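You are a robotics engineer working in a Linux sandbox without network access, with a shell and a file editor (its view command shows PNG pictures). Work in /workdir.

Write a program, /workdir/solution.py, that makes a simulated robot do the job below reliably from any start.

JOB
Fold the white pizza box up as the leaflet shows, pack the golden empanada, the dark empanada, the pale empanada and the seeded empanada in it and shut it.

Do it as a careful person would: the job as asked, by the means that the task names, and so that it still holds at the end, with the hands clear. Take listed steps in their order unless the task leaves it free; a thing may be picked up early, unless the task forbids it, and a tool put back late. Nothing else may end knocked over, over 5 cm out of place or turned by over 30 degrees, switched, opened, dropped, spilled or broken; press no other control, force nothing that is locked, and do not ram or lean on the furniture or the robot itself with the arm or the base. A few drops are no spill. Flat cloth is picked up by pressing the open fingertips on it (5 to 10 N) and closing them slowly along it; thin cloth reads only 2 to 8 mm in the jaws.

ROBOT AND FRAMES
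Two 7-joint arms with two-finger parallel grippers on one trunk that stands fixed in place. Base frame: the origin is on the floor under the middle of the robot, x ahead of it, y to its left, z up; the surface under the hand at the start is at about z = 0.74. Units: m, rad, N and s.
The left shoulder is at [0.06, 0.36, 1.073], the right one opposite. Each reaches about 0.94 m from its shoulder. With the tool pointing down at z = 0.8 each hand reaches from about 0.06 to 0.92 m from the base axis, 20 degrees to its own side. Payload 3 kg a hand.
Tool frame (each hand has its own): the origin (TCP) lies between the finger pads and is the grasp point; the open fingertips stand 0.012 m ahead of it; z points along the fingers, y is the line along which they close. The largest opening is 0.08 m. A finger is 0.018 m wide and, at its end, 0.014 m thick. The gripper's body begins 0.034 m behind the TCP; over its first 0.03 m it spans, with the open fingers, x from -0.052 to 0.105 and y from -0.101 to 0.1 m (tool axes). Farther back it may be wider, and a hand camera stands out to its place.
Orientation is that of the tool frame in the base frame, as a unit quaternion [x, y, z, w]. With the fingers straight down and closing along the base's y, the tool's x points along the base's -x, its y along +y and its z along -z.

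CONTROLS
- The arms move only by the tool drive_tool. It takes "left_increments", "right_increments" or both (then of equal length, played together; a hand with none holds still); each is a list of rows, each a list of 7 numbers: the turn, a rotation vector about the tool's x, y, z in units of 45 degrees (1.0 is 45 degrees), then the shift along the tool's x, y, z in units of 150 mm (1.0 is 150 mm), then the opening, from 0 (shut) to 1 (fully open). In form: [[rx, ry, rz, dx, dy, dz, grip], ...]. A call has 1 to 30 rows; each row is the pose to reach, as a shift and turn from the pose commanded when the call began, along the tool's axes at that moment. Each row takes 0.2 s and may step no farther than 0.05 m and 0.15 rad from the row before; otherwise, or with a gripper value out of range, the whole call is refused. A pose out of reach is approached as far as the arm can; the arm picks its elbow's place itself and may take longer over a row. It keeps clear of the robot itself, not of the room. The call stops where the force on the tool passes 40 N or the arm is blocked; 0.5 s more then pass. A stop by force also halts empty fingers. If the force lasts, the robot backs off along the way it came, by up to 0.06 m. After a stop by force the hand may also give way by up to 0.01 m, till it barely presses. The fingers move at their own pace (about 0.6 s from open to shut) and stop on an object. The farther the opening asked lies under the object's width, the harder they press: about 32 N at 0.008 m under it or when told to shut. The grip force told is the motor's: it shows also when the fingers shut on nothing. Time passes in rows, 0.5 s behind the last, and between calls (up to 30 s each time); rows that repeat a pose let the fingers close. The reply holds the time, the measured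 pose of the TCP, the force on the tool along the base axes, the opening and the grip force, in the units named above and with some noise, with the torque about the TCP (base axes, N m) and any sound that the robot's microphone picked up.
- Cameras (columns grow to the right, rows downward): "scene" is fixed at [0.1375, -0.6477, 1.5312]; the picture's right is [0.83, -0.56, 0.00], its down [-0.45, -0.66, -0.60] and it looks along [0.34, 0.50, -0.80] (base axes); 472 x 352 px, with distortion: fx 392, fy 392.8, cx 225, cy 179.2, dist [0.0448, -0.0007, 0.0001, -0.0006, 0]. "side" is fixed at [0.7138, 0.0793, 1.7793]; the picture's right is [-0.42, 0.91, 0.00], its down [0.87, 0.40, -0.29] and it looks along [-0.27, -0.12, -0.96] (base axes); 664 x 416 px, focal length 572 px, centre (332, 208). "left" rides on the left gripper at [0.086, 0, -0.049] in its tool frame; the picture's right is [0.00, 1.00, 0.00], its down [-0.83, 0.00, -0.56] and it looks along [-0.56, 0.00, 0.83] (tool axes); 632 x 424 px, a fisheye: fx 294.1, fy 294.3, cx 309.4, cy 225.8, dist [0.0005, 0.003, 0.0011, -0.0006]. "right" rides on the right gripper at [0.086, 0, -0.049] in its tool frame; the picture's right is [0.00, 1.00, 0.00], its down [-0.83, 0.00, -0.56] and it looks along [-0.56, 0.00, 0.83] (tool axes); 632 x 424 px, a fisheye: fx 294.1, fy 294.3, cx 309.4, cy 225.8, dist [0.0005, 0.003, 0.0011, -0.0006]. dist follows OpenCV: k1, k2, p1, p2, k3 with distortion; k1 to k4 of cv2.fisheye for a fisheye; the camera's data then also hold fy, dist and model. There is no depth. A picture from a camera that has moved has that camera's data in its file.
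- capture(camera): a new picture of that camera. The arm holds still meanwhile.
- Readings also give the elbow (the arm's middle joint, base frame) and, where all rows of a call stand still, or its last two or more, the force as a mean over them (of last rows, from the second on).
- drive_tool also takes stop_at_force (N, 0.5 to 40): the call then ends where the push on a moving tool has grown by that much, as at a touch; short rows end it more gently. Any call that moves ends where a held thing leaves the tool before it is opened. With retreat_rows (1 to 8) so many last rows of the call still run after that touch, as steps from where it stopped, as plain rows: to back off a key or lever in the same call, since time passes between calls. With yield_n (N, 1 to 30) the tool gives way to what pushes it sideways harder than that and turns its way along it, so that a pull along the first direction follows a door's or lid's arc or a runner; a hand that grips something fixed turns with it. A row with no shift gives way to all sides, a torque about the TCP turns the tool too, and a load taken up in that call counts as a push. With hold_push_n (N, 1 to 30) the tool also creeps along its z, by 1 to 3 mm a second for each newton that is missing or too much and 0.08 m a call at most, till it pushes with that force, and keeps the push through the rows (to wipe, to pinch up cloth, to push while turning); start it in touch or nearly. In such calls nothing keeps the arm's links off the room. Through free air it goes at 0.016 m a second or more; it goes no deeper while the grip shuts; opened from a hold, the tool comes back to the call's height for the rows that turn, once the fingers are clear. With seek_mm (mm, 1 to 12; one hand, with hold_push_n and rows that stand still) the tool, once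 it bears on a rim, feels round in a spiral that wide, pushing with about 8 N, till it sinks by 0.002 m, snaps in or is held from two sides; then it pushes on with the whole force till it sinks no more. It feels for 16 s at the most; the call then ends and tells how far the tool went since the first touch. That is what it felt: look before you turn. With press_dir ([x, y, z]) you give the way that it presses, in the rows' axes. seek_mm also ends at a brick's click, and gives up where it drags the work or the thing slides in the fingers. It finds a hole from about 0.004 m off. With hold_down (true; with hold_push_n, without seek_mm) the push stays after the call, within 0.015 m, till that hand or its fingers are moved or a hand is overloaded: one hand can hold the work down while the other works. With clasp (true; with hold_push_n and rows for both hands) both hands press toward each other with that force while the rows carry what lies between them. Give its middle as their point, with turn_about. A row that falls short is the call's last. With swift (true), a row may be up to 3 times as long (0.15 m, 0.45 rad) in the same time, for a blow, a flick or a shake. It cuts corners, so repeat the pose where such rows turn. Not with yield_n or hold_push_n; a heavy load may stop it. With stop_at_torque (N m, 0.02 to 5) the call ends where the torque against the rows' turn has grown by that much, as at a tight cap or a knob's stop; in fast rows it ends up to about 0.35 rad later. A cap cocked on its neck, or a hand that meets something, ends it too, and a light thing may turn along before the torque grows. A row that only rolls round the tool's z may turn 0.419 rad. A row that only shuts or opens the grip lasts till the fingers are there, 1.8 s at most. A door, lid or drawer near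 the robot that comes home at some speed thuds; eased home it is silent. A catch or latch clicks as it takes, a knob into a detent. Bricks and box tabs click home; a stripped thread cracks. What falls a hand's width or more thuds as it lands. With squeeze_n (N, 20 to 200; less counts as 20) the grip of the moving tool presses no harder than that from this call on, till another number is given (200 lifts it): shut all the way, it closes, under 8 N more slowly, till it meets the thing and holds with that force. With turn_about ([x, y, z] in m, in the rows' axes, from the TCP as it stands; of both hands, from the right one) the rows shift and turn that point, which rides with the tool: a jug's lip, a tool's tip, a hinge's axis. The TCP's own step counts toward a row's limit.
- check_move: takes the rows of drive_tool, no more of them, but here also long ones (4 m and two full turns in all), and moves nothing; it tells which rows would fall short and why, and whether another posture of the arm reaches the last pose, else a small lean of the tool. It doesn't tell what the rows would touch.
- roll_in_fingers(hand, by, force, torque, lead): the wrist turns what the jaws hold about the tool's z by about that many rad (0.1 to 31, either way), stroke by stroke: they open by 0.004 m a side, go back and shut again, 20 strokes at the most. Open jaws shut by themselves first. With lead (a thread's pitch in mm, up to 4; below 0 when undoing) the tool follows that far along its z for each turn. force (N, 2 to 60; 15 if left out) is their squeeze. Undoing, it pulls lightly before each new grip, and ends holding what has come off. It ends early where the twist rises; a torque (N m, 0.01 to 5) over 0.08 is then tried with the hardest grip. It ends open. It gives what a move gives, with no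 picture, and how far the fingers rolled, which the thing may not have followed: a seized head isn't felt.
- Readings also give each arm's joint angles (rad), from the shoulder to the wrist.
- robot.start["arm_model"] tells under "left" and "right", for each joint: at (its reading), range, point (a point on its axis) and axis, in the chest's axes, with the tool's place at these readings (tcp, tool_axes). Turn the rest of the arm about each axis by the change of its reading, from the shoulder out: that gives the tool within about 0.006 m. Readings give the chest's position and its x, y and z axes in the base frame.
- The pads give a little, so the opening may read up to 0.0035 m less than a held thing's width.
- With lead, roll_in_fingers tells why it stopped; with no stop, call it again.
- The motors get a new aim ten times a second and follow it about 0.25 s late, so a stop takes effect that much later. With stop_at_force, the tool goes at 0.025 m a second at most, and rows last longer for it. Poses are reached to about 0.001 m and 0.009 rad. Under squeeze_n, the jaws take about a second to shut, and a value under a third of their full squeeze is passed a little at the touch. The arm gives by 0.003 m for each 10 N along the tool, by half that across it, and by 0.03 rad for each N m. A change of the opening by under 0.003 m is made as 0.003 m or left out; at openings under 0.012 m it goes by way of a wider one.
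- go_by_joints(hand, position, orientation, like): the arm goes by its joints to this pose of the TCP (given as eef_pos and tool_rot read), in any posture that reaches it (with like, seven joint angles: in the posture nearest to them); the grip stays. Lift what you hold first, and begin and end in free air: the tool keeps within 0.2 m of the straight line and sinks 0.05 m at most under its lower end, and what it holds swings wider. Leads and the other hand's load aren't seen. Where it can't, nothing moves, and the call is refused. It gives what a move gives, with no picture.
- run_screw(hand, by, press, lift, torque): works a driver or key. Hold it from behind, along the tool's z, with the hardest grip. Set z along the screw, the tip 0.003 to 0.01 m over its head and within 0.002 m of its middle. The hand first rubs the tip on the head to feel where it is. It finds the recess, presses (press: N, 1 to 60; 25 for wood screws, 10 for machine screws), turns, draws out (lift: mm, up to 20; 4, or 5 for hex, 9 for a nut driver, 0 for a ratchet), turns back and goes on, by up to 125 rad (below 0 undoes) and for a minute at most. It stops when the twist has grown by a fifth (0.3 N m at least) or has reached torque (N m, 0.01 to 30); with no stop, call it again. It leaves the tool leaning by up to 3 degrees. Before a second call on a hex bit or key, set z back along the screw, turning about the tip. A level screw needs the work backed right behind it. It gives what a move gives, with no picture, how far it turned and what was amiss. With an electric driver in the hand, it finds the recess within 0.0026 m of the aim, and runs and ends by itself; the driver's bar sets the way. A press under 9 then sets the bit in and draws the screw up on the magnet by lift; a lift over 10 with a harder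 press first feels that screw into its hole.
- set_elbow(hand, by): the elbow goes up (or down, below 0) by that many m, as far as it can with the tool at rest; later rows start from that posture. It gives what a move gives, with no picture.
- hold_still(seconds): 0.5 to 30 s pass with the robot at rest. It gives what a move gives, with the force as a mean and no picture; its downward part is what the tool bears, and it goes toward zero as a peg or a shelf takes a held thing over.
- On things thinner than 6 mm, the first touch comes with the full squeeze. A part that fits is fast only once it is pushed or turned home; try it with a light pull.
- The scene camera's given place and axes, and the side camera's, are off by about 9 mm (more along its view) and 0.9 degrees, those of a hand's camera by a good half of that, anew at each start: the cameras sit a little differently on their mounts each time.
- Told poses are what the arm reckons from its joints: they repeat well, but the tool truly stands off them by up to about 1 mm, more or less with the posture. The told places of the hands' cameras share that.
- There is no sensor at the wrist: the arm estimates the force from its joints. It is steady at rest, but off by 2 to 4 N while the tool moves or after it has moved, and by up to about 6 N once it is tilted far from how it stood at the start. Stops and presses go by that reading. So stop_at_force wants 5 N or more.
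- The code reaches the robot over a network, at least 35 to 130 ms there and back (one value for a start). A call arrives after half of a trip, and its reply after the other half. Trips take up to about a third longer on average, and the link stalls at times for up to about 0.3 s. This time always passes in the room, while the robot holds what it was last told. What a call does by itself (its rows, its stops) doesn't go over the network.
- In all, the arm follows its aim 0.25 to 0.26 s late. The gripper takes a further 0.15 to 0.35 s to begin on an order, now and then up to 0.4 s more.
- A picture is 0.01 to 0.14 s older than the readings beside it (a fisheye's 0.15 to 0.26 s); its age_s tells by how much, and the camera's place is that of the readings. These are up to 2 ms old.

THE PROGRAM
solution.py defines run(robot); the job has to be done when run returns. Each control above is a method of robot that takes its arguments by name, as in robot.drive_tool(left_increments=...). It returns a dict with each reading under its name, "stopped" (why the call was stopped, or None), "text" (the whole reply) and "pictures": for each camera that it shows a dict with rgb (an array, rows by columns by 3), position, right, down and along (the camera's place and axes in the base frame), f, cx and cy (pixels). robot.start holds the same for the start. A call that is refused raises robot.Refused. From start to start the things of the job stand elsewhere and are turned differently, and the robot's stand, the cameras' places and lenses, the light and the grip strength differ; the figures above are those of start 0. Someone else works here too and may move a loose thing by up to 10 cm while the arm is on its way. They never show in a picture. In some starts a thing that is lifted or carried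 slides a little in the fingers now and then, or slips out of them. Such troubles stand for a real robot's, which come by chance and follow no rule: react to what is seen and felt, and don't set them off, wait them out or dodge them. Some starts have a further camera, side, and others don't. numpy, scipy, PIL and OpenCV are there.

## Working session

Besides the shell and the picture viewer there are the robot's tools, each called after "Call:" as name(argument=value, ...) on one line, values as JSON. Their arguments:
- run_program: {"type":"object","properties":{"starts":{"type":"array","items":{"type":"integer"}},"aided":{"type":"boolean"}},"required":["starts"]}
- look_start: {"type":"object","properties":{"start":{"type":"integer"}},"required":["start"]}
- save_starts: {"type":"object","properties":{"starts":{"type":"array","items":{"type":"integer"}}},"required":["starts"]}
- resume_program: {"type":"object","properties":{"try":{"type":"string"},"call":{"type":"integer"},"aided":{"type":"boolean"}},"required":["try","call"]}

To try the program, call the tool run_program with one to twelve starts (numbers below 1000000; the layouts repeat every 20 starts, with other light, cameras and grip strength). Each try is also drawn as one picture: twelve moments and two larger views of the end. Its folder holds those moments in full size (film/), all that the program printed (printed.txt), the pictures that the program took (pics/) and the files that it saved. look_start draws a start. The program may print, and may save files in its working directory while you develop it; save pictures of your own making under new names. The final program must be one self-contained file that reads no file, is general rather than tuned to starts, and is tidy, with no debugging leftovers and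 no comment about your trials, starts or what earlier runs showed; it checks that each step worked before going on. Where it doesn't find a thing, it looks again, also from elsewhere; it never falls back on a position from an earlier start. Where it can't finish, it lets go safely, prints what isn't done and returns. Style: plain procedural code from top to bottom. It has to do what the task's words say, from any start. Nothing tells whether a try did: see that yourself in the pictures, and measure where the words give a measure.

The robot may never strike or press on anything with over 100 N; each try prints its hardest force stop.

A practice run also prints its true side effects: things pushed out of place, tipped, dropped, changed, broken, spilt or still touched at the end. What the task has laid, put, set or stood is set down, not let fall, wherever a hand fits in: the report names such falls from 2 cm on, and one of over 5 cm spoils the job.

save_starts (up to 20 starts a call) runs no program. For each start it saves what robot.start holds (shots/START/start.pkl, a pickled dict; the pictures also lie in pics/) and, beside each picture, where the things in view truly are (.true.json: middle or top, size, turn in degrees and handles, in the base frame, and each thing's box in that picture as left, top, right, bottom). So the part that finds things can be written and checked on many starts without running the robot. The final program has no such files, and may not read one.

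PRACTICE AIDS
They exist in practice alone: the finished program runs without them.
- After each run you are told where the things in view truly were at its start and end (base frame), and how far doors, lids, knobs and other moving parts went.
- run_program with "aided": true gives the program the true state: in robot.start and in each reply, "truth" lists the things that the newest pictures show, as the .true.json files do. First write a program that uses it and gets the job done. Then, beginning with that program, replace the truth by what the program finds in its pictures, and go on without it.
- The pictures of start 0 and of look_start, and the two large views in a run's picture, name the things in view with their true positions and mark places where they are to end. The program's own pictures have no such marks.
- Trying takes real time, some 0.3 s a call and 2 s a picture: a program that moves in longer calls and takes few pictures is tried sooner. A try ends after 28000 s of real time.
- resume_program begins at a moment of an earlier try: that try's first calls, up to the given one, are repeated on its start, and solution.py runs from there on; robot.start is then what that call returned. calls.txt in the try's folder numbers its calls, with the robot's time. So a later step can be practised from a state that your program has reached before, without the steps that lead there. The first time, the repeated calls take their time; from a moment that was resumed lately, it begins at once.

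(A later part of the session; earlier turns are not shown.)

```bash
cd /workdir; cat lib1.py | head -330
```

```text
Z=np.array([0,0,1.])
def force(h): return S['B'].T@np.array(S['r'][h+'_ft_force'])
def point(h,off): return inbox(pose(h)[0]+pose(h)[1]@np.array(off))
def press(h,p,R,off,F,g=None):
    """come down on the card at p and press with F; returns the height of first touch"""
    free(h,at(np.array(p)+Z*0.03,R,off),R,g)
    free(h,at(np.array(p)+Z*0.005,R,off),R)
    f0=force(h)[2]; shift(h,(0,0,-0.005-0.7*F/2700),step=0.003)
    for k in range(4):
        e=F-(force(h)[2]-f0)
        if e<0.15*F: break
        shift(h,(0,0,-min(e/2700,0.004)))
    return point(h,off)[2]
def level(h,p,R,off):
    goto(h,at(p,R,off),R,step=0.004)
    for k in range(3):
        e=p[2]-point(h,off)[2]
        if abs(e)<0.00025: break
        shift(h,(0,0,e))
def lift(hw,hh,piv,out,L,R,final=70,g=1,N=12,rel=True):
    out=np.array(out+(0,),float); piv=np.array(piv+(0,),float)
    e=np.sign(-(S['B']@out)@R[:,1]); R=R@rx((2 if g else 0)*e); off=(0,e*(0.014+0.04*g),0.012)
    top=press(hw,piv+out*(L-0.012)+Z*0.003,R,off,8,g)
    free(hw,at(piv+out*(L-0.012)+Z*(top+0.004),R,off)); free(hw,at(piv+out*(L+0.005)+Z*(top+0.004),R,off))
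    level(hw,piv+out*(L+0.005)+Z*(top-0.0016),R,off)
    f0=force(hw)@out
    play({hw:[(S['cmd'][hw][0]-S['B']@out*0.011,None,None)],hh:[(S['cmd'][hh][0]+S['B']@out*0.003,None,None)]},step=0.004)
    for k in range(4):
        f=force(hw)@out-f0
        if f>N-1.5: break
        shift(hw,-out*min(0.004,(N-f)/1200))
    c=point(hw,off); cmd=S['cmd'][hw][0]; d=(inbox(pose(hw)[0])-inbox(cmd))@out
    print('top',round(top*1000,1),'tip',tip(hw,off),'d',round(d*1000,1),'k',k,end=' '); show('pre')
    for a,b in ((0,30),(30,final)):
        play({hw:[(cmd+S['B']@((L-d)*(out*(np.cos(t)-1)+Z*np.sin(t))),None,None) for t in np.radians(np.arange(a+5,b+1,5))]}); show(str(b))
    if not rel: return
    wait(3)
    play({hw:[(cmd+S['B']@(out*((L+0.004)*np.cos(t)-L+d)+Z*(L+0.004)*np.sin(t)),None,None) for t in np.radians([final-10,final-20])]})
    up(hw,0.05); show('rel',hands=())
def push(hw,piv,out,L,R,rest,final,g=1,pad=True):
    out=np.array(out+(0,),float); piv=np.array(piv+(0.0015,),float)
    e=np.sign(-(S['B']@out)@R[:,1]); off=(0,-e*0.04*g if pad else e*(0.014+0.04*g),0.012)
    def pt(t):
        a=np.radians(t); h=0.012*np.clip((100-t)/40,0,1); r=L-0.012+h
        return piv+out*(r*np.cos(a)+0.0015*np.sin(a))+Z*(r*np.sin(a)-0.0015*np.cos(a)-h)
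    free(hw,at(pt(rest)+out*0.012+Z*0.06,R,off),R,g); free(hw,at(pt(rest)+out*0.012,R,off))
    for a,b in ((rest-10,70),(70,100),(100,final)):
        play({hw:[(at(pt(t),R,off),None,None) for t in np.linspace(a,b,5)[1:]]}); show(str(b))
    wait(8); show('held')
    play({hw:[(at(pt(t),R,off),None,None) for t in np.arange(final-10,0.6*final-20,-10)]})
    up(hw,0.06); show('rel',hands=())
def park(h):
    up(h,0.1); s=1 if h=='left' else -1
    R=rz(180)@np.diag([1.,-1,-1]); free(h,[0.45,0.3*s-0.05,0.98],R)
def ear(hw,s,t,flip,final,r=0.04,wall=84):
    a=np.array([s*np.cos(np.radians(wall)),0,np.sin(np.radians(wall))]); hinge=np.array([s*0.1015,t*0.088,0.0015])+a*0.027; d=np.array([0,t,0.])
    def ps(x,dz=0):
        Q=Rot.from_rotvec(a*s*t*np.radians(x)).as_matrix(); R=S['B']@Q@frame(-a,d*flip)
        return at(hinge+Q@d*r+Z*dz,R),R,None
    free(hw,*ps(0,0.05)[:2],0.5); free(hw,*ps(0)[:2]); goto(hw,g=0.005/0.08); show('grip',hands=(hw,)); print(S['r'][hw+'_width'])
    for a0,b in ((0,90),(90,final)):
        play({hw:[ps(x) for x in np.linspace(a0,b,13)[1:]]}); show(str(b),hands=(hw,))
    wait(8)
    play({hw:[ps(x) for x in np.linspace(final,0.6*final-5,8)[1:]]}); goto(hw,g=0.25)
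    up(hw,0.06); show('rel',hands=())
def two(h,y,z,ro,w,which='B',pr=True):
    R=O(0,0,ro); off={'B':(0,w/2,0.012),'A':(0,-w/2-0.014,0.012),'P':(0,-w/2,0.012)}[which]
    r=goto(h,at((0,y,z),R,off),R,w/0.08,step=0.008)
    if pr: print((round(y*1000),round(z*1000),ro,w),round(r[h+'_width']*1000,1),end=' '); show(hands=(h,))
    if r['stopped']: raise SystemExit
def fold(hw,hh,piv,out,L,R,final,N=12):
    out=np.array(out+(0,),float); piv=np.array(piv+(0,),float)
    e=np.sign(-(S['B']@out)@R[:,1]); R=R@rx(2*e); off=(0,e*0.054,0.012)
    top=press(hw,piv+out*(L-0.012)+Z*0.003,R,off,8,1)
    free(hw,at(piv+out*(L-0.012)+Z*(top+0.004),R,off)); free(hw,at(piv+out*(L+0.005)+Z*(top+0.004),R,off))
    level(hw,piv+out*(L+0.005)+Z*(top-0.0016),R,off)
    f0=force(hw)@out
    play({hw:[(S['cmd'][hw][0]-S['B']@out*0.011,None,None)],hh:[(S['cmd'][hh][0]+S['B']@out*0.003,None,None)]},step=0.004)
    for k in range(4):
        f=force(hw)@out-f0
        if f>N-1.5: break
        shift(hw,-out*min(0.004,(N-f)/1200))
    cmd=S['cmd'][hw][0]; d=(inbox(pose(hw)[0])-inbox(cmd))@out; piv=point(hw,off)-out*L; piv[2]=0.0015
    print('top',round(top*1000,1),'tip',tip(hw,off),'d',round(d*1000,1),'k',k,end=' '); show('pre')
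    play({hw:[(cmd+S['B']@((L-d)*(out*(np.cos(t)-1)+Z*np.sin(t))),None,None) for t in np.radians(np.arange(5,66,5))]}); show('65')
    def pt(t):
        a=np.radians(t); r=L-0.011
        return at(piv+out*(r*np.cos(a)+0.0015*np.sin(a))+Z*(r*np.sin(a)-0.0015*np.cos(a)),R,off),None,None
    play({hw:[pt(t) for t in (85,92,100,110,120)]},step=0.006); show('120')
    play({hw:[pt(t) for t in np.linspace(120,final,6)[1:]]}); show(str(final))
    wait(8); show('held')
    play({hw:[pt(t) for t in np.arange(final-10,0.6*final-20,-10)]})
    up(hw,0.08); show('rel',hands=())
def drag(x,y,yaw):
    off=(0,0,0.012); pts={'left':(0,-0.088,0.055),'right':(0,0.2,0.003)}; R=O(0)
    for h in pts: free(h,at(np.array(pts[h])*[1,1,0]+Z*0.12,R,off),R,0)
    for h in pts: press(h,pts[h],R,off,6)
    c0=S['c']; y0=np.degrees(np.arctan2(S['B'][1,0],S['B'][0,0])); dy=(yaw-y0+180)%360-180; c1=np.array([x,y,0.74])
    play({h:[(c0+(c1-c0)*s+rz(dy*s)@(S['cmd'][h][0]-c0),rz(dy*s)@S['cmd'][h][1],None) for s in np.linspace(0,1,9)[1:]] for h in pts},step=0.015)
    S['c']=c1; S['B']=rz(yaw); show('dragged')
    for h in pts: up(h,0.1)
def raise_lid():
    R=O(0); off=(0,0,0.012)
    press('left',(0,-0.088,0.055),R,off,22,0)
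    out=np.array([0,1,0.]); piv=np.array([0,0.0916,0]); L=0.2255; e=1; R=R@rx(2); off=(0,0.014,0.012)
    free('right',at((0,0.335,0.08),R,off),R,0); free('right',at((0,0.325,0.02),R,off))
    level('right',np.array([0,0.323,0.0012]),R,off)
    f0=force('right')@out; shift('right',-out*0.01,step=0.004)
    for k in range(4):
        f=force('right')@out-f0
        if f>6.5: break
        shift('right',-out*min(0.004,(8-f)/1200))
    cmd=S['cmd']['right'][0]; d=(inbox(pose('right')[0])-inbox(cmd))@out; print(tip('right',off),d,end=' '); show('pre')
    for a,b in ((0,20),(20,45),(45,70),(70,85)):
        play({'right':[(cmd+S['B']@((L-d*0.6)*(out*(np.cos(t)-1)+Z*np.sin(t))+out*d*0.4*np.sin(t)),None,None) for t in np.radians(np.arange(a+2.5,b+1,2.5))]}); show(str(b))
    wait(6)
    play({'right':[(cmd+S['B']@(out*((L+0.004)*np.cos(t)-L+d)+Z*(L+0.004)*np.sin(t)),None,None) for t in np.radians(np.arange(80,34,-5))]})
    shift('right',(0,0.04,0.04)); up('left',0.1); show('rel')
def pack(name,X,Y,flip):
    e=things('side').get(name) or things('scene')[name]; c=np.array(e['centre']); R=rz(e['yaw'])@np.diag([1.,-1,-1])
    free('left',c+[0,0,0.12],R,0.066/0.08); free('left',np.r_[c[:2],0.754+0.012+0.005],R)
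    goto('left',g=0.0455/0.08); r=wait(0.6); print(name,r['left_width'],r['left_grasp_force'],end=' ')
    up('left',0.1); off=(0,0,0.012)
    free('left',at((X,Y-0.1,0.13),O(0),off),O(0))
    if flip: free('left',at((X,Y-0.05,0.13),O(-90),off),O(-90))
    R=O(180*flip); free('left',at((X,Y,0.1),R,off),R); free('left',at((X,Y,0.03),R,off)); free('left',at((X,Y,0.0095),R,off),step=0.005)
    print(force('left').round(1),end=' '); goto('left',g=0.056/0.08); up('left',0.11)
    e=things('left').get(name); print(e and (inbox(e['centre']).round(3),e['yaw'],e['tilt'])); show(hands=())
    if flip: free('left',at((X,Y-0.05,0.13),O(-90),off),O(-90))
    free('left',at((X,-0.15,0.13),O(0),off),O(0))
def raise_lid(final=64):
    RH=O(-90,20); oh=(0.009,0,0.012)
    free('left',at((0,-0.088,0.15),RH,oh),RH,0); press('left',(0,-0.09,0.055),RH,oh,18,0)
    piv=np.array([-0.097,0.0916,0.0015]); v=np.array([0,0.26-0.0916,0.034])
    def ps(t,dz=0): R=O(90,-0.45*t); return at(piv+rx(t)@v+Z*dz,R,(0,0,0)),R,None
    free('right',*ps(0,0.08)[:2],0.4); free('right',*ps(0)[:2]); r=goto('right',g=0); print(r['right_width'],r['right_grasp_force'])
    for a,b in ((0,24),(24,44),(44,final)):
        play({'right':[ps(t) for t in np.linspace(a,b,6)[1:]]}); show(str(b))
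    wait(6); play({'right':[ps(t) for t in np.linspace(final,0.6*final,6)[1:]]}); show('back')
    goto('right',g=0.4); shift('right',(0,-0.03,0.05)); up('right',0.05); up('left',0.1); show('rel')
def shut(rest):
    RH=O(-90,28); oh=(-0.009,0,0.012)
    free('left',at((0,-0.11,0.1),RH,oh),RH,0); free('left',at((0,-0.1,0.02),RH,oh)); free('left',at((0,-0.094,0.02),RH,oh))
    R=O(0); off=(0,0.014,0.012); L=0.225
    def p1(t,dy=0,dz=0): a=np.radians(t); return at((0,0.0916+L*np.cos(a)+dy,0.0015+L*np.sin(a)-0.018+dz),R,off),R,None
    def p2(t): a=np.radians(t); return at((0,0.0916-0.156*np.cos(a)+0.0015*np.sin(a),0.0525+0.156*np.sin(a)+0.0015*np.cos(a)),R,off),R,None
    free('right',*p1(rest,0.03,0.1)[:2],0); free('right',*p1(rest,0.03)[:2])
    for a,b in ((rest-3,60),(60,75),(75,88)): play({'right':[p1(t) for t in np.linspace(a,b,6)[1:]]}); show(str(b))
    for a,b in ((90,75),(75,60),(60,50)): play({'right':[p2(t) for t in np.linspace(a,b,5)[1:]]}); show('a'+str(b))
    shift('left',(0,-0.08,0.02)); shift('left',(0,-0.05,0.1))
    for a,b in ((50,40),(40,30),(30,20),(20,14),(14,8),(8,3),(3,0),(0,-1.5)):
        r=play({'right':[p2(t) for t in np.linspace(a,b,4)[1:]]}); show('a'+str(b),cam='right' if b==30 else None,hands=('right',))
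        if r['stopped']: break
    wait(8); show('held',hands=('right',)); up('right',0.1); wait(3); show('rel',cam='side')
def lidpose(t,away=0):
    lean=np.interp(t,[0,90,165],[40,30,0]); R=O(90,lean)
    b,l=min(t,90),max(t-90,0)
    piv=np.array([0,0.0916,0.0015])+rx(b)@np.array([0,0.0509,0])
    if t<90-lean: p=piv+rx(t)@np.array([0,0.1745,-0.0015]); off=(-0.009,0,-0.006)
    else: p=piv+rx(t)@np.array([0,0.1565,-0.0015]); off=(-0.009,0,0.012)
    return at(p,R,off)+S['B']@np.array([0,away,0]),R,None
def sweep_in():
    RH=O(-90,25); oh=(0.009,0,0.012)
    free('left',at((0,-0.088,0.15),RH,oh),RH,0); press('left',(0,-0.09,0.055),RH,oh,12,0)
    p,R,_=lidpose(10,0.02)
    free('right',p+Z*0.22+S['B']@np.array([0,0.03,0]),R,1); free('right',p+S['B']@np.array([0,0.03,0])); free('right',p)
def sweep(a,b,n=5):
    r=play({'right':[lidpose(t) for t in np.linspace(a,b,n+1)[1:]]}); show('t'+str(b)); return r
def sweep_in(lean=42):
    RH=O(-90,lean); oh=(0.005,0,0.012)
    free('left',at((0,-0.088,0.15),RH,oh),RH,0); press('left',(0,-0.09,0.055),RH,oh,12,0)
    p,R,_=lidpose(10,0.02)
    free('right',p+Z*0.22+S['B']@np.array([0,0.03,0]),R,1); free('right',p+S['B']@np.array([0,0.03,0])); free('right',p)
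def lidpose(t,away=0):
    lean=np.interp(t,[0,90,150,175],[40,30,25,10]); R=O(90,lean)
    b,l=min(t,90),max(t-90,0)
    piv=np.array([0,0.0916,0.0015])+rx(b)@np.array([0,0.0509,0])
    if t<90-lean: p=piv+rx(t)@np.array([0,0.1745,-0.0015]); off=(-0.009,0,-0.006)
    else: p=piv+rx(t)@np.array([0,0.1565,-0.0015]); off=(-0.009*np.clip((180-t-lean)/5,-1,1),0,0.012)
    return at(p,R,off)+S['B']@np.array([0,away,0]),R,None
def lidpose(t,away=0):
    lean=np.interp(t,[0,90,160,180],[40,32,30,20]); R=O(90,lean); r=np.interp(t,[100,135],[0.1565,0.11])
    b,l=min(t,90),max(t-90,0)
    piv=np.array([0,0.0916,0.0015])+rx(b)@np.array([0,0.0509,0])
    if t<90-lean: p=piv+rx(t)@np.array([0,0.1745,-0.0015]); off=(-0.009,0,-0.006)
    else: p=piv+rx(t)@np.array([0,r,-0.0015]); off=(-0.009*np.clip((180-t-lean)/5,-1,1),0,0.012)
    return at(p,R,off)+S['B']@np.array([0,away,0]),R,None
```

View /workdir/start0/pics/000_side.png

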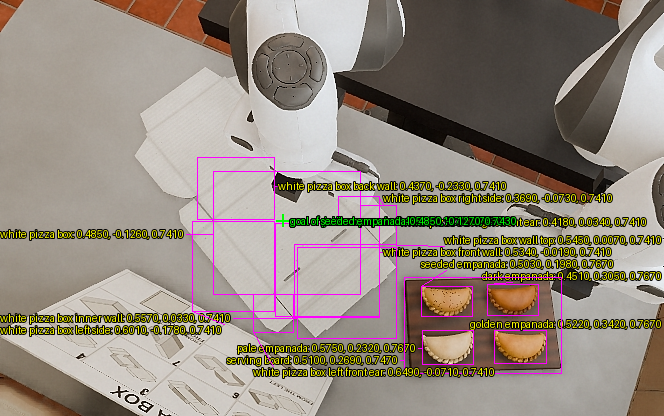

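View /workdir/start0/pics/000_scene.png

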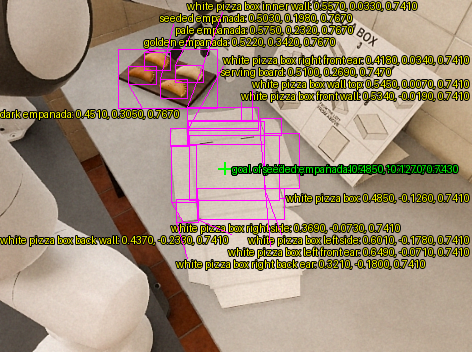

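```bash
cd /workdir; grep -rhoi ".\{0,80\}left the tool.\{0,120\}" runs/*/printed.txt runs/*/calls.txt | sort | uniq -c | sort -rn | head -5; grep -rh "STOP" runs/*/printed.txt | cut -c1-160 | sort | uniq -c | sort -rn | head -12; cat lib0.py | head -90; python3 - <<'E'
import pickle
D=pickle.load(open('/workdir/runs/047_start5/data.pkl','rb'))
for t in D[0]['truth']: print(t)
print(D[0]['pic'].keys())
E
```

```text
      1    ! stopped in row 7 (right hand): the held thing left the tool; the commanded pose is now the measured one
      1    ! stopped in row 4 (left hand): the held thing left the tool; the commanded pose is now the measured one
import numpy as np, cv2, pickle
from scipy.spatial.transform import Rotation as Rot
np.set_printoptions(precision=4,suppress=True,linewidth=200)
S={}
HANDS=('left','right')
def note(r):
    S['r']=r
    return r
def pose(h):
    r=S['r']; return np.array(r[h+'_eef_pos']),Rot.from_quat(r[h+'_tool_rot']).as_matrix()
def init(robot):
    S['robot']=robot; note(robot.start)
    S['cmd']={h:pose(h) for h in HANDS}
    S['g']={h:min(1,max(0,robot.start[h+'_width']/0.08)) for h in HANDS}
def frame(z,x):
    z=np.array(z,float); z/=np.linalg.norm(z); x=np.array(x,float); x-=z*(x@z); x/=np.linalg.norm(x)
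    return np.c_[x,np.cross(z,x),z]
def rz(d): return Rot.from_euler('z',d,degrees=True).as_matrix()
def rx(d): return Rot.from_euler('x',d,degrees=True).as_matrix()
def ry(d): return Rot.from_euler('y',d,degrees=True).as_matrix()
def play(paths,step=0.04,**kw):
    """paths: hand -> list of (p,R,g) in base frame, same length."""
    dense={h:[] for h in paths}
    cur={h:S['cmd'][h]+(S['g'][h],) for h in paths}
    for i in range(len(next(iter(paths.values())))):
        n=1; tg={}
        for h in paths:
            p,R,g=paths[h][i]; p0,R0,g0=cur[h]
            p=p0 if p is None else np.array(p,float); R=R0 if R is None else R; g=g0 if g is None else g
            tg[h]=(p,R,g)
            n=max(n,np.ceil(np.linalg.norm(p-p0)/step-1e-6),np.ceil(Rot.from_matrix(R0.T@R).magnitude()/0.14))
        for h in paths:
            p,R,g=tg[h]; p0,R0,g0=cur[h]; rv=Rot.from_matrix(R0.T@R).as_rotvec()
            for k in range(1,int(n)+1):
                dense[h].append((p0+(p-p0)*k/n,R0@Rot.from_rotvec(rv*k/n).as_matrix(),g))
            cur[h]=tg[h]
    N=len(next(iter(dense.values())))
    for a in range(0,N,30):
        args={}
        for h in paths:
            p0,R0=S['cmd'][h]
            args[h+'_increments']=[[float(v) for v in list(Rot.from_matrix(R0.T@R).as_rotvec()/(np.pi/4))+list(R0.T@(p-p0)/0.15)+[g]] for p,R,g in dense[h][a:a+30]]
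        r=note(S['robot'].drive_tool(**args,**kw))
        for h in paths:
            p,R,g=dense[h][a:a+30][-1]
            S['g'][h]=g
            S['cmd'][h]=(p,R) if not (r['stopped'] or 'out of reach' in r['text'] or 'hold_push_n' in kw or 'yield_n' in kw) else pose(h)
        extra=[l for l in r['text'].split('\n') if not l.startswith(('time','left_','right_','chest','left joints','right joints','stops so far'))]
        if extra: print('   !',' '.join(extra).replace('out of reach, approached as far as the arm can','OOR')[:170])
        if r['stopped']: break
    return r
def goto(h,p=None,R=None,g=None,**kw): return play({h:[(p,R,g)]},**kw)
def things(cam=None):
    r=S['robot'].capture(camera=cam) if cam else S['r']
    return {t['name'].replace('white pizza box','').strip() or 'box':t for t in r['truth']}
def setbox(T=None):
    T=T or things()
    b=T['box']; a=np.radians(b['yaw']); c=np.array(b['centre'][:2])
    M={'front wall':(0,-.0916),'right side':(.1015,0),'left side':(-.1015,0),'back wall':(0,.0916)}
    A=[(0,0)]+[M[k] for k in M if k in T]; Q=[c]+[T[k]['pivot'][:2] for k in M if k in T]
    A=np.array(A,float);Q=np.array(Q); A0=A-A.mean(0);Q0=Q-Q.mean(0)
    if len(A)>=4: a=np.arctan2((A0[:,0]*Q0[:,1]-A0[:,1]*Q0[:,0]).sum(),(A0*Q0).sum())
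    B=rz(np.degrees(a)); c=Q.mean(0)-B[:2,:2]@A.mean(0)
    S['B']=B; S['c']=np.r_[c,0.74]
def P(x,y=None,z=None):
    return S['c']+S['B']@np.array(x if y is None else [x,y,z],float)
def inbox(p): return S['B'].T@(np.array(p)-S['c'])
def O(yaw=0,pitch=0,roll=0):
    """yaw: direction of camera in the box frame; pitch>0 leans the body toward the camera side; roll>0 leans the body toward tool +y."""
    return S['B']@rz(yaw)@np.diag([1.,-1,-1])@ry(-pitch)@rx(roll)
def at(p,R,off=(0,0,0.012)): return P(p)-R@np.array(off,float)
SH={'left side':'LS','right side':'RS','left front ear':'LF','right front ear':'RF','left back ear':'LB','right back ear':'RB','front wall':'F','wall top':'T','inner wall':'I','back wall':'Bk','lid':'Lid','left lid wing':'LW','right lid wing':'RW','lid flap':'Fl'}
def show(tag='',cam=None,hands=HANDS):
    T=things(cam); r=S['r']
    s=' '.join(f"{SH[k]}={T[k]['now']:.0f}" for k in SH if k in T and abs(T[k]['now'])>0.9)
    b=T.get('box'); bs=''
    if b: bs=f"box{np.round(inbox(b['centre'])*1000).astype(int)} y{b['yaw']:.0f} t{b['tilt']}"
    hs=' '.join(f"{h[0].upper()}{np.round(inbox(pose(h)[0]+pose(h)[1][:,2]*0.012)*1000,1)}f{np.round(S['B'].T@r[h+'_ft_force']).astype(int)}" for h in hands)
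    print(tag,s,bs,hs)
def settle(h,p,R,off,tol=0.0002):
    goto(h,at(p,R,off),R,step=0.004)
    for k in range(3):
        e=at(p,R,off)+R@np.array(off)-(pose(h)[0]+pose(h)[1]@np.array(off))
        if abs(e[2])<tol: break
        goto(h,S['cmd'][h][0]+[0,0,e[2]])
def tip(h,off): return np.round(inbox(pose(h)[0]+pose(h)[1]@np.array(off))*1000,1)
def shift(h,d,**kw): return goto(h,S['cmd'][h][0]+S['B']@np.array(d,float),**kw)
def wait(s): return note(S['robot'].hold_still(seconds=s))
def sync(h):
    p,R=pose(h)
{'name': 'white pizza box', 'centre': [0.459, -0.329, 0.741], 'size': [0.203, 0.183, 0.003], 'yaw': 15.0, 'tilt': 0, 'foot_top_z': [0.74, 0.743]}
{'name': 'golden empanada', 'centre': [0.533, 0.225, 0.767], 'size': [0.088, 0.05, 0.026], 'yaw': 49.0, 'tilt': 0, 'foot_top_z': [0.754, 0.78]}
{'name': 'white pizza box inside', 'top': [0.458, -0.327, 0.743], 'size': [0.176, 0.146], 'yaw': 15.0}
{'name': 'dark empanada', 'centre': [0.598, 0.178, 0.767], 'size': [0.088, 0.05, 0.026], 'yaw': 56.0, 'tilt': 0, 'foot_top_z': [0.754, 0.78]}
{'name': 'pale empanada', 'centre': [0.607, 0.322, 0.767], 'size': [0.088, 0.05, 0.026], 'yaw': 58.0, 'tilt': 0, 'foot_top_z': [0.754, 0.78]}
{'name': 'seeded empanada', 'centre': [0.67, 0.272, 0.767], 'size': [0.088, 0.05, 0.026], 'yaw': 51.0, 'tilt': 0, 'foot_top_z': [0.754, 0.78]}
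{'name': 'white pizza box right back ear', 'centre': [0.55, -0.183, 0.741], 'handles': [[0.541, -0.163, 0.741]], 'moves': 'turns', 'axis': [0.96, 0.26, 0.0], 'pivot': [0.559, -0.21, 0.741], 'now': 0.0, 'shut_open': [90.0, 0.0]}
{'name': 'white pizza box back wall', 'centre': [0.428, -0.216, 0.741], 'moves': 'turns', 'axis': [0.96, 0.26, 0.0], 'pivot': [0.435, -0.241, 0.741], 'now': -0.0, 'shut_open': [90.0, 0.0]}
{'name': 'white pizza box right side', 'centre': [0.581, -0.296, 0.741], 'moves': 'turns', 'axis': [0.26, -0.96, 0.0], 'pivot': [0.557, -0.302, 0.741], 'now': 0.0, 'shut_open': [90.0, 0.0]}
{'name': 'white pizza box right lid wing', 'centre': [0.51, -0.074, 0.741], 'handles': [[0.522, -0.058, 0.741]], 'moves': 'turns', 'axis': [0.26, -0.96, 0.0], 'pivot': [0.492, -0.082, 0.741], 'now': 0.0, 'shut_open': [90.0, 0.0]}
{'name': 'white pizza box lid', 'centre': [0.398, -0.108, 0.741], 'moves': 'turns', 'axis': [0.96, 0.26, 0.0], 'pivot': [0.421, -0.191, 0.741], 'now': 0.0, 'shut_open': [90.0, 0.0]}
{'name': 'serving board', 'centre': [0.604, 0.247, 0.747], 'size': [0.16, 0.26, 0.014], 'yaw': -37.0, 'tilt': 0, 'foot_top_z': [0.74, 0.754]}
{'name': 'white pizza box left back ear', 'centre': [0.305, -0.25, 0.741], 'handles': [[0.309, -0.226, 0.741]], 'moves': 'turns', 'axis': [0.96, 0.26, 0.0], 'pivot': [0.312, -0.278, 0.741], 'now': 0.0, 'shut_open': [90.0, 0.0]}
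{'name': 'white pizza box left side', 'centre': [0.336, -0.363, 0.741], 'moves': 'turns', 'axis': [-0.26, 0.96, 0.0], 'pivot': [0.361, -0.356, 0.741], 'now': 0.0, 'shut_open': [90.0, 0.0]}
{'name': 'white pizza box right front ear', 'centre': [0.612, -0.409, 0.741], 'handles': [[0.614, -0.432, 0.741]], 'moves': 'turns', 'axis': [-0.96, -0.26, 0.0], 'pivot': [0.605, -0.38, 0.741], 'now': -0.0, 'shut_open': [90.0, 0.0]}
{'name': 'white pizza box front wall', 'centre': [0.49, -0.442, 0.741], 'moves': 'turns', 'axis': [-0.96, -0.26, 0.0], 'pivot': [0.483, -0.417, 0.741], 'now': -0.0, 'shut_open': [90.0, 0.0]}
dict_keys(['position', 'right', 'down', 'along', 'f', 'cx', 'cy', 'fy', 'dist', 'model', 'age_s', 'rgb'])
```

```bash
cd /workdir; python3 - <<'E'
import pickle,numpy as np,json,glob
L=pickle.load(open('lay.pkl','rb'))
print(type(L)); 
for k in (L if isinstance(L,dict) else range(len(L))):
    print(k,str(L[k])[:200])
import os
for s in range(20):
    T={}
    for f in glob.glob(f'shots/{s}/pics/*.true.json'):
        d=json.load(open(f)); d=d if isinstance(d,list) else d.get('things',d)
        for t in d: T[t['name']]=t
    print(s,[(n[:4],T[n]['centre'][:2],T[n]['yaw']) for n in T if 'empanada' in n and 'centre' in T[n] and 'goal' not in n])
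E
```

```text
<class 'dict'>
0 {'box': array([ 4.85e-01, -1.26e-01,  1.56e+02]), 'leaflet': array([ 0.724, -0.138, -2.   ]), 'board': array([   0.51 ,    0.269, -154.   ]), 'edge': 0.235}
1 {'box': array([  0.455,  -0.273, 171.   ]), 'leaflet': array([ 0.69455879, -0.1756322 , -2.        ]), 'board': array([ 0.438,  0.192, 31.   ]), 'edge': 0.235}
2 {'box': array([  0.474,  -0.227, 153.   ]), 'leaflet': array([ 0.72955879, -0.1516322 , -2.        ]), 'board': array([ 0.499,  0.252, 23.   ]), 'edge': 0.27}
3 {'box': array([ 5.32e-01, -1.30e-01,  1.56e+02]), 'leaflet': array([ 0.7495147 , -0.23268416,  1.        ]), 'board': array([   0.718,    0.297, -127.   ]), 'edge': 0.31}
4 {'box': array([4.42e-01, 1.60e-02, 1.93e+02]), 'leaflet': array([ 0.724, -0.122,  0.   ]), 'board': array([  0.445,   0.411, -17.   ]), 'edge': 0.21}
5 {'box': array([ 0.459, -0.329, 15.   ]), 'leaflet': array([ 0.7415147 , -0.19768416,  1.        ]), 'board': array([  0.604,   0.247, -37.   ]), 'edge': 0.274}
6 {'box': array([  0.429,  -0.177, 170.   ]), 'leaflet': array([  0.71836646,  -0.13865454, -14.        ]), 'board': array([   0.461,    0.234, -111.   ]), 'edge': 0.272}
7 {'box': array([ 4.09e-01, -1.41e-01,  1.88e+02]), 'leaflet': array([ 0.7  , -0.022,  8.   ]), 'board': array([   0.431,    0.252, -111.   ]), 'edge': 0.25}
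8 {'box': array([6.22e-01, 3.40e-02, 1.73e+02]), 'leaflet': array([ 0.86 , -0.106,  8.   ]), 'board': array([   0.594,    0.403, -178.   ]), 'edge': 0.38}
9 {'box': array([  0.634,  -0.238, 162.   ]), 'leaflet': array([ 0.816, -0.162,  4.   ]), 'board': array([ 0.648,  0.12 , 93.   ]), 'edge': 0.32}
10 {'box': array([  0.563,  -0.308, 153.   ]), 'leaflet': array([  0.76060876,  -0.22893652, -12.        ]), 'board': array([  0.628,   0.142, -74.   ]), 'edge': 0.33}
11 {'box': array([  0.493,  -0.208, 148.   ]), 'leaflet': array([ 0.77486721, -0.16258947, -5.        ]), 'board': array([ 0.55 ,  0.135, 42.   ]), 'edge': 0.3}
12 {'box': array([  0.387,  -0.203, 183.   ]), 'leaflet': array([  0.66460876,  -0.28893652, -12.        ]), 'board': array([ 4.81e-01,  1.12e-01, -1.30e+02]), 'edge': 0.224}
13 {'box': array([ 4.35e-01, -1.42e-01,  1.67e+02]), 'leaflet': array([ 0.736, -0.274,  8.   ]), 'board': array([0.47, 0.24, 2.  ]), 'edge': 0.26}
14 {'box': array([  0.554,  -0.168, 161.   ]), 'leaflet': array([ 0.74 , -0.266, -8.   ]), 'board': array([  0.475,   0.178, -16.   ]), 'edge': 0.28}
15 {'box': array([  0.495,  -0.256, 166.   ]), 'leaflet': array([ 0.728, -0.27 , 16.   ]), 'board': array([ 0.481,  0.179, 13.   ]), 'edge': 0.28}
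16 {'box': array([  0.476,  -0.249, 154.   ]), 'leaflet': array([ 0.78 , -0.318, 12.   ]), 'board': array([  0.656,   0.187, 143.   ]), 'edge': 0.29}
17 {'box': array([  0.524,  -0.198, 196.   ]), 'leaflet': array([ 0.748, -0.146,  4.   ]), 'board': array([   0.503,    0.238, -109.   ]), 'edge': 0.28}
18 {'box': array([ 5.42e-01, -8.20e-02,  1.77e+02]), 'leaflet': array([ 0.872, -0.046, -2.   ]), 'board': array([  0.661,   0.375, 105.   ]), 'edge': 0.37}
19 {'box': array([  0.445,  -0.238, 179.   ]), 'leaflet': array([ 0.68168808, -0.34490407, -9.        ]), 'board': array([  0.527,   0.096, -83.   ]), 'edge': 0.274}
0 [('gold', [0.522, 0.342], -68.0), ('dark', [0.451, 0.305], -61.0), ('pale', [0.575, 0.232], -59.0), ('seed', [0.503, 0.198], -66.0)]
1 [('gold', [0.431, 0.119], 117.0), ('dark', [0.499, 0.161], 124.0), ('pale', [0.37, 0.224], 126.0), ('seed', [0.439, 0.263], 119.0)]
2 [('gold', [0.482, 0.18], 109.0), ('dark', [0.555, 0.213], 116.0), ('pale', [0.435, 0.292], 118.0), ('seed', [0.51, 0.322], 111.0)]
3 [('gold', [0.697, 0.368], -41.0), ('dark', [0.65, 0.303], -34.0), ('pale', [0.793, 0.294], -32.0), ('seed', [0.744, 0.231], -39.0)]
4 [('gold', [0.386, 0.367], 69.0), ('dark', [0.463, 0.345], 76.0), ('pale', [0.423, 0.483], 78.0), ('seed', [0.499, 0.458], 71.0)]
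5 [('gold', [0.533, 0.225], 49.0), ('dark', [0.598, 0.178], 56.0), ('pale', [0.607, 0.322], 58.0), ('seed', [0.67, 0.272], 51.0)]
6 [('gold', [0.42, 0.296], -25.0), ('dark', [0.393, 0.221], -18.0), ('pale', [0.533, 0.252], -16.0), ('seed', [0.503, 0.178], -23.0)]
7 [('gold', [0.391, 0.314], -25.0), ('dark', [0.364, 0.239], -18.0), ('pale', [0.504, 0.27], -16.0), ('seed', [0.474, 0.196], -23.0)]
8 [('gold', [0.635, 0.464], -92.0), ('dark', [0.555, 0.46], -85.0), ('pale', [0.638, 0.343], -83.0), ('seed', [0.558, 0.342], -90.0)]
9 [('gold', [0.71, 0.08], 179.0), ('dark', [0.704, 0.16], -174.0), ('pale', [0.589, 0.075], -172.0), ('seed', [0.586, 0.155], -179.0)]
10 [('gold', [0.558, 0.167], 12.0), ('dark', [0.582, 0.09], 19.0), ('pale', [0.676, 0.199], 21.0), ('seed', [0.696, 0.122], 14.0)]
11 [('gold', [0.558, 0.062], 128.0), ('dark', [0.616, 0.117], 135.0), ('pale', [0.477, 0.152], 137.0), ('seed', [0.537, 0.205], 130.0)]
12 [('gold', [0.463, 0.184], -44.0), ('dark', [0.413, 0.122], -37.0), ('pale', [0.556, 0.105], -35.0), ('seed', [0.503, 0.045], -42.0)]
13 [('gold', [0.428, 0.179], 88.0), ('dark', [0.508, 0.183], 95.0), ('pale', [0.425, 0.3], 97.0), ('seed', [0.505, 0.301], 90.0)]
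14 [('gold', [0.417, 0.132], 70.0), ('dark', [0.495, 0.112], 77.0), ('pale', [0.451, 0.248], 79.0), ('seed', [0.528, 0.225], 72.0)]
15 [('gold', [0.452, 0.111], 99.0), ('dark', [0.53, 0.13], 106.0), ('pale', [0.427, 0.23], 108.0), ('seed', [0.505, 0.246], 101.0)]
16 [('gold', [0.727, 0.209], -131.0), ('dark', [0.662, 0.256], -124.0), ('pale', [0.653, 0.113], -122.0), ('seed', [0.59, 0.162], -129.0)]
17 [('gold', [0.461, 0.298], -23.0), ('dark', [0.436, 0.222], -16.0), ('pale', [0.575, 0.257], -14.0), ('seed', [0.547, 0.182], -21.0)]
18 [('gold', [0.73, 0.349], -169.0), ('dark', [0.708, 0.426], -162.0), ('pale', [0.613, 0.318], -160.0), ('seed', [0.594, 0.396], -167.0)]
19 [('gold', [0.462, 0.132], 3.0), ('dark', [0.473, 0.052], 10.0), ('pale', [0.583, 0.145], 12.0), ('seed', [0.591, 0.065], 5.0)]
```

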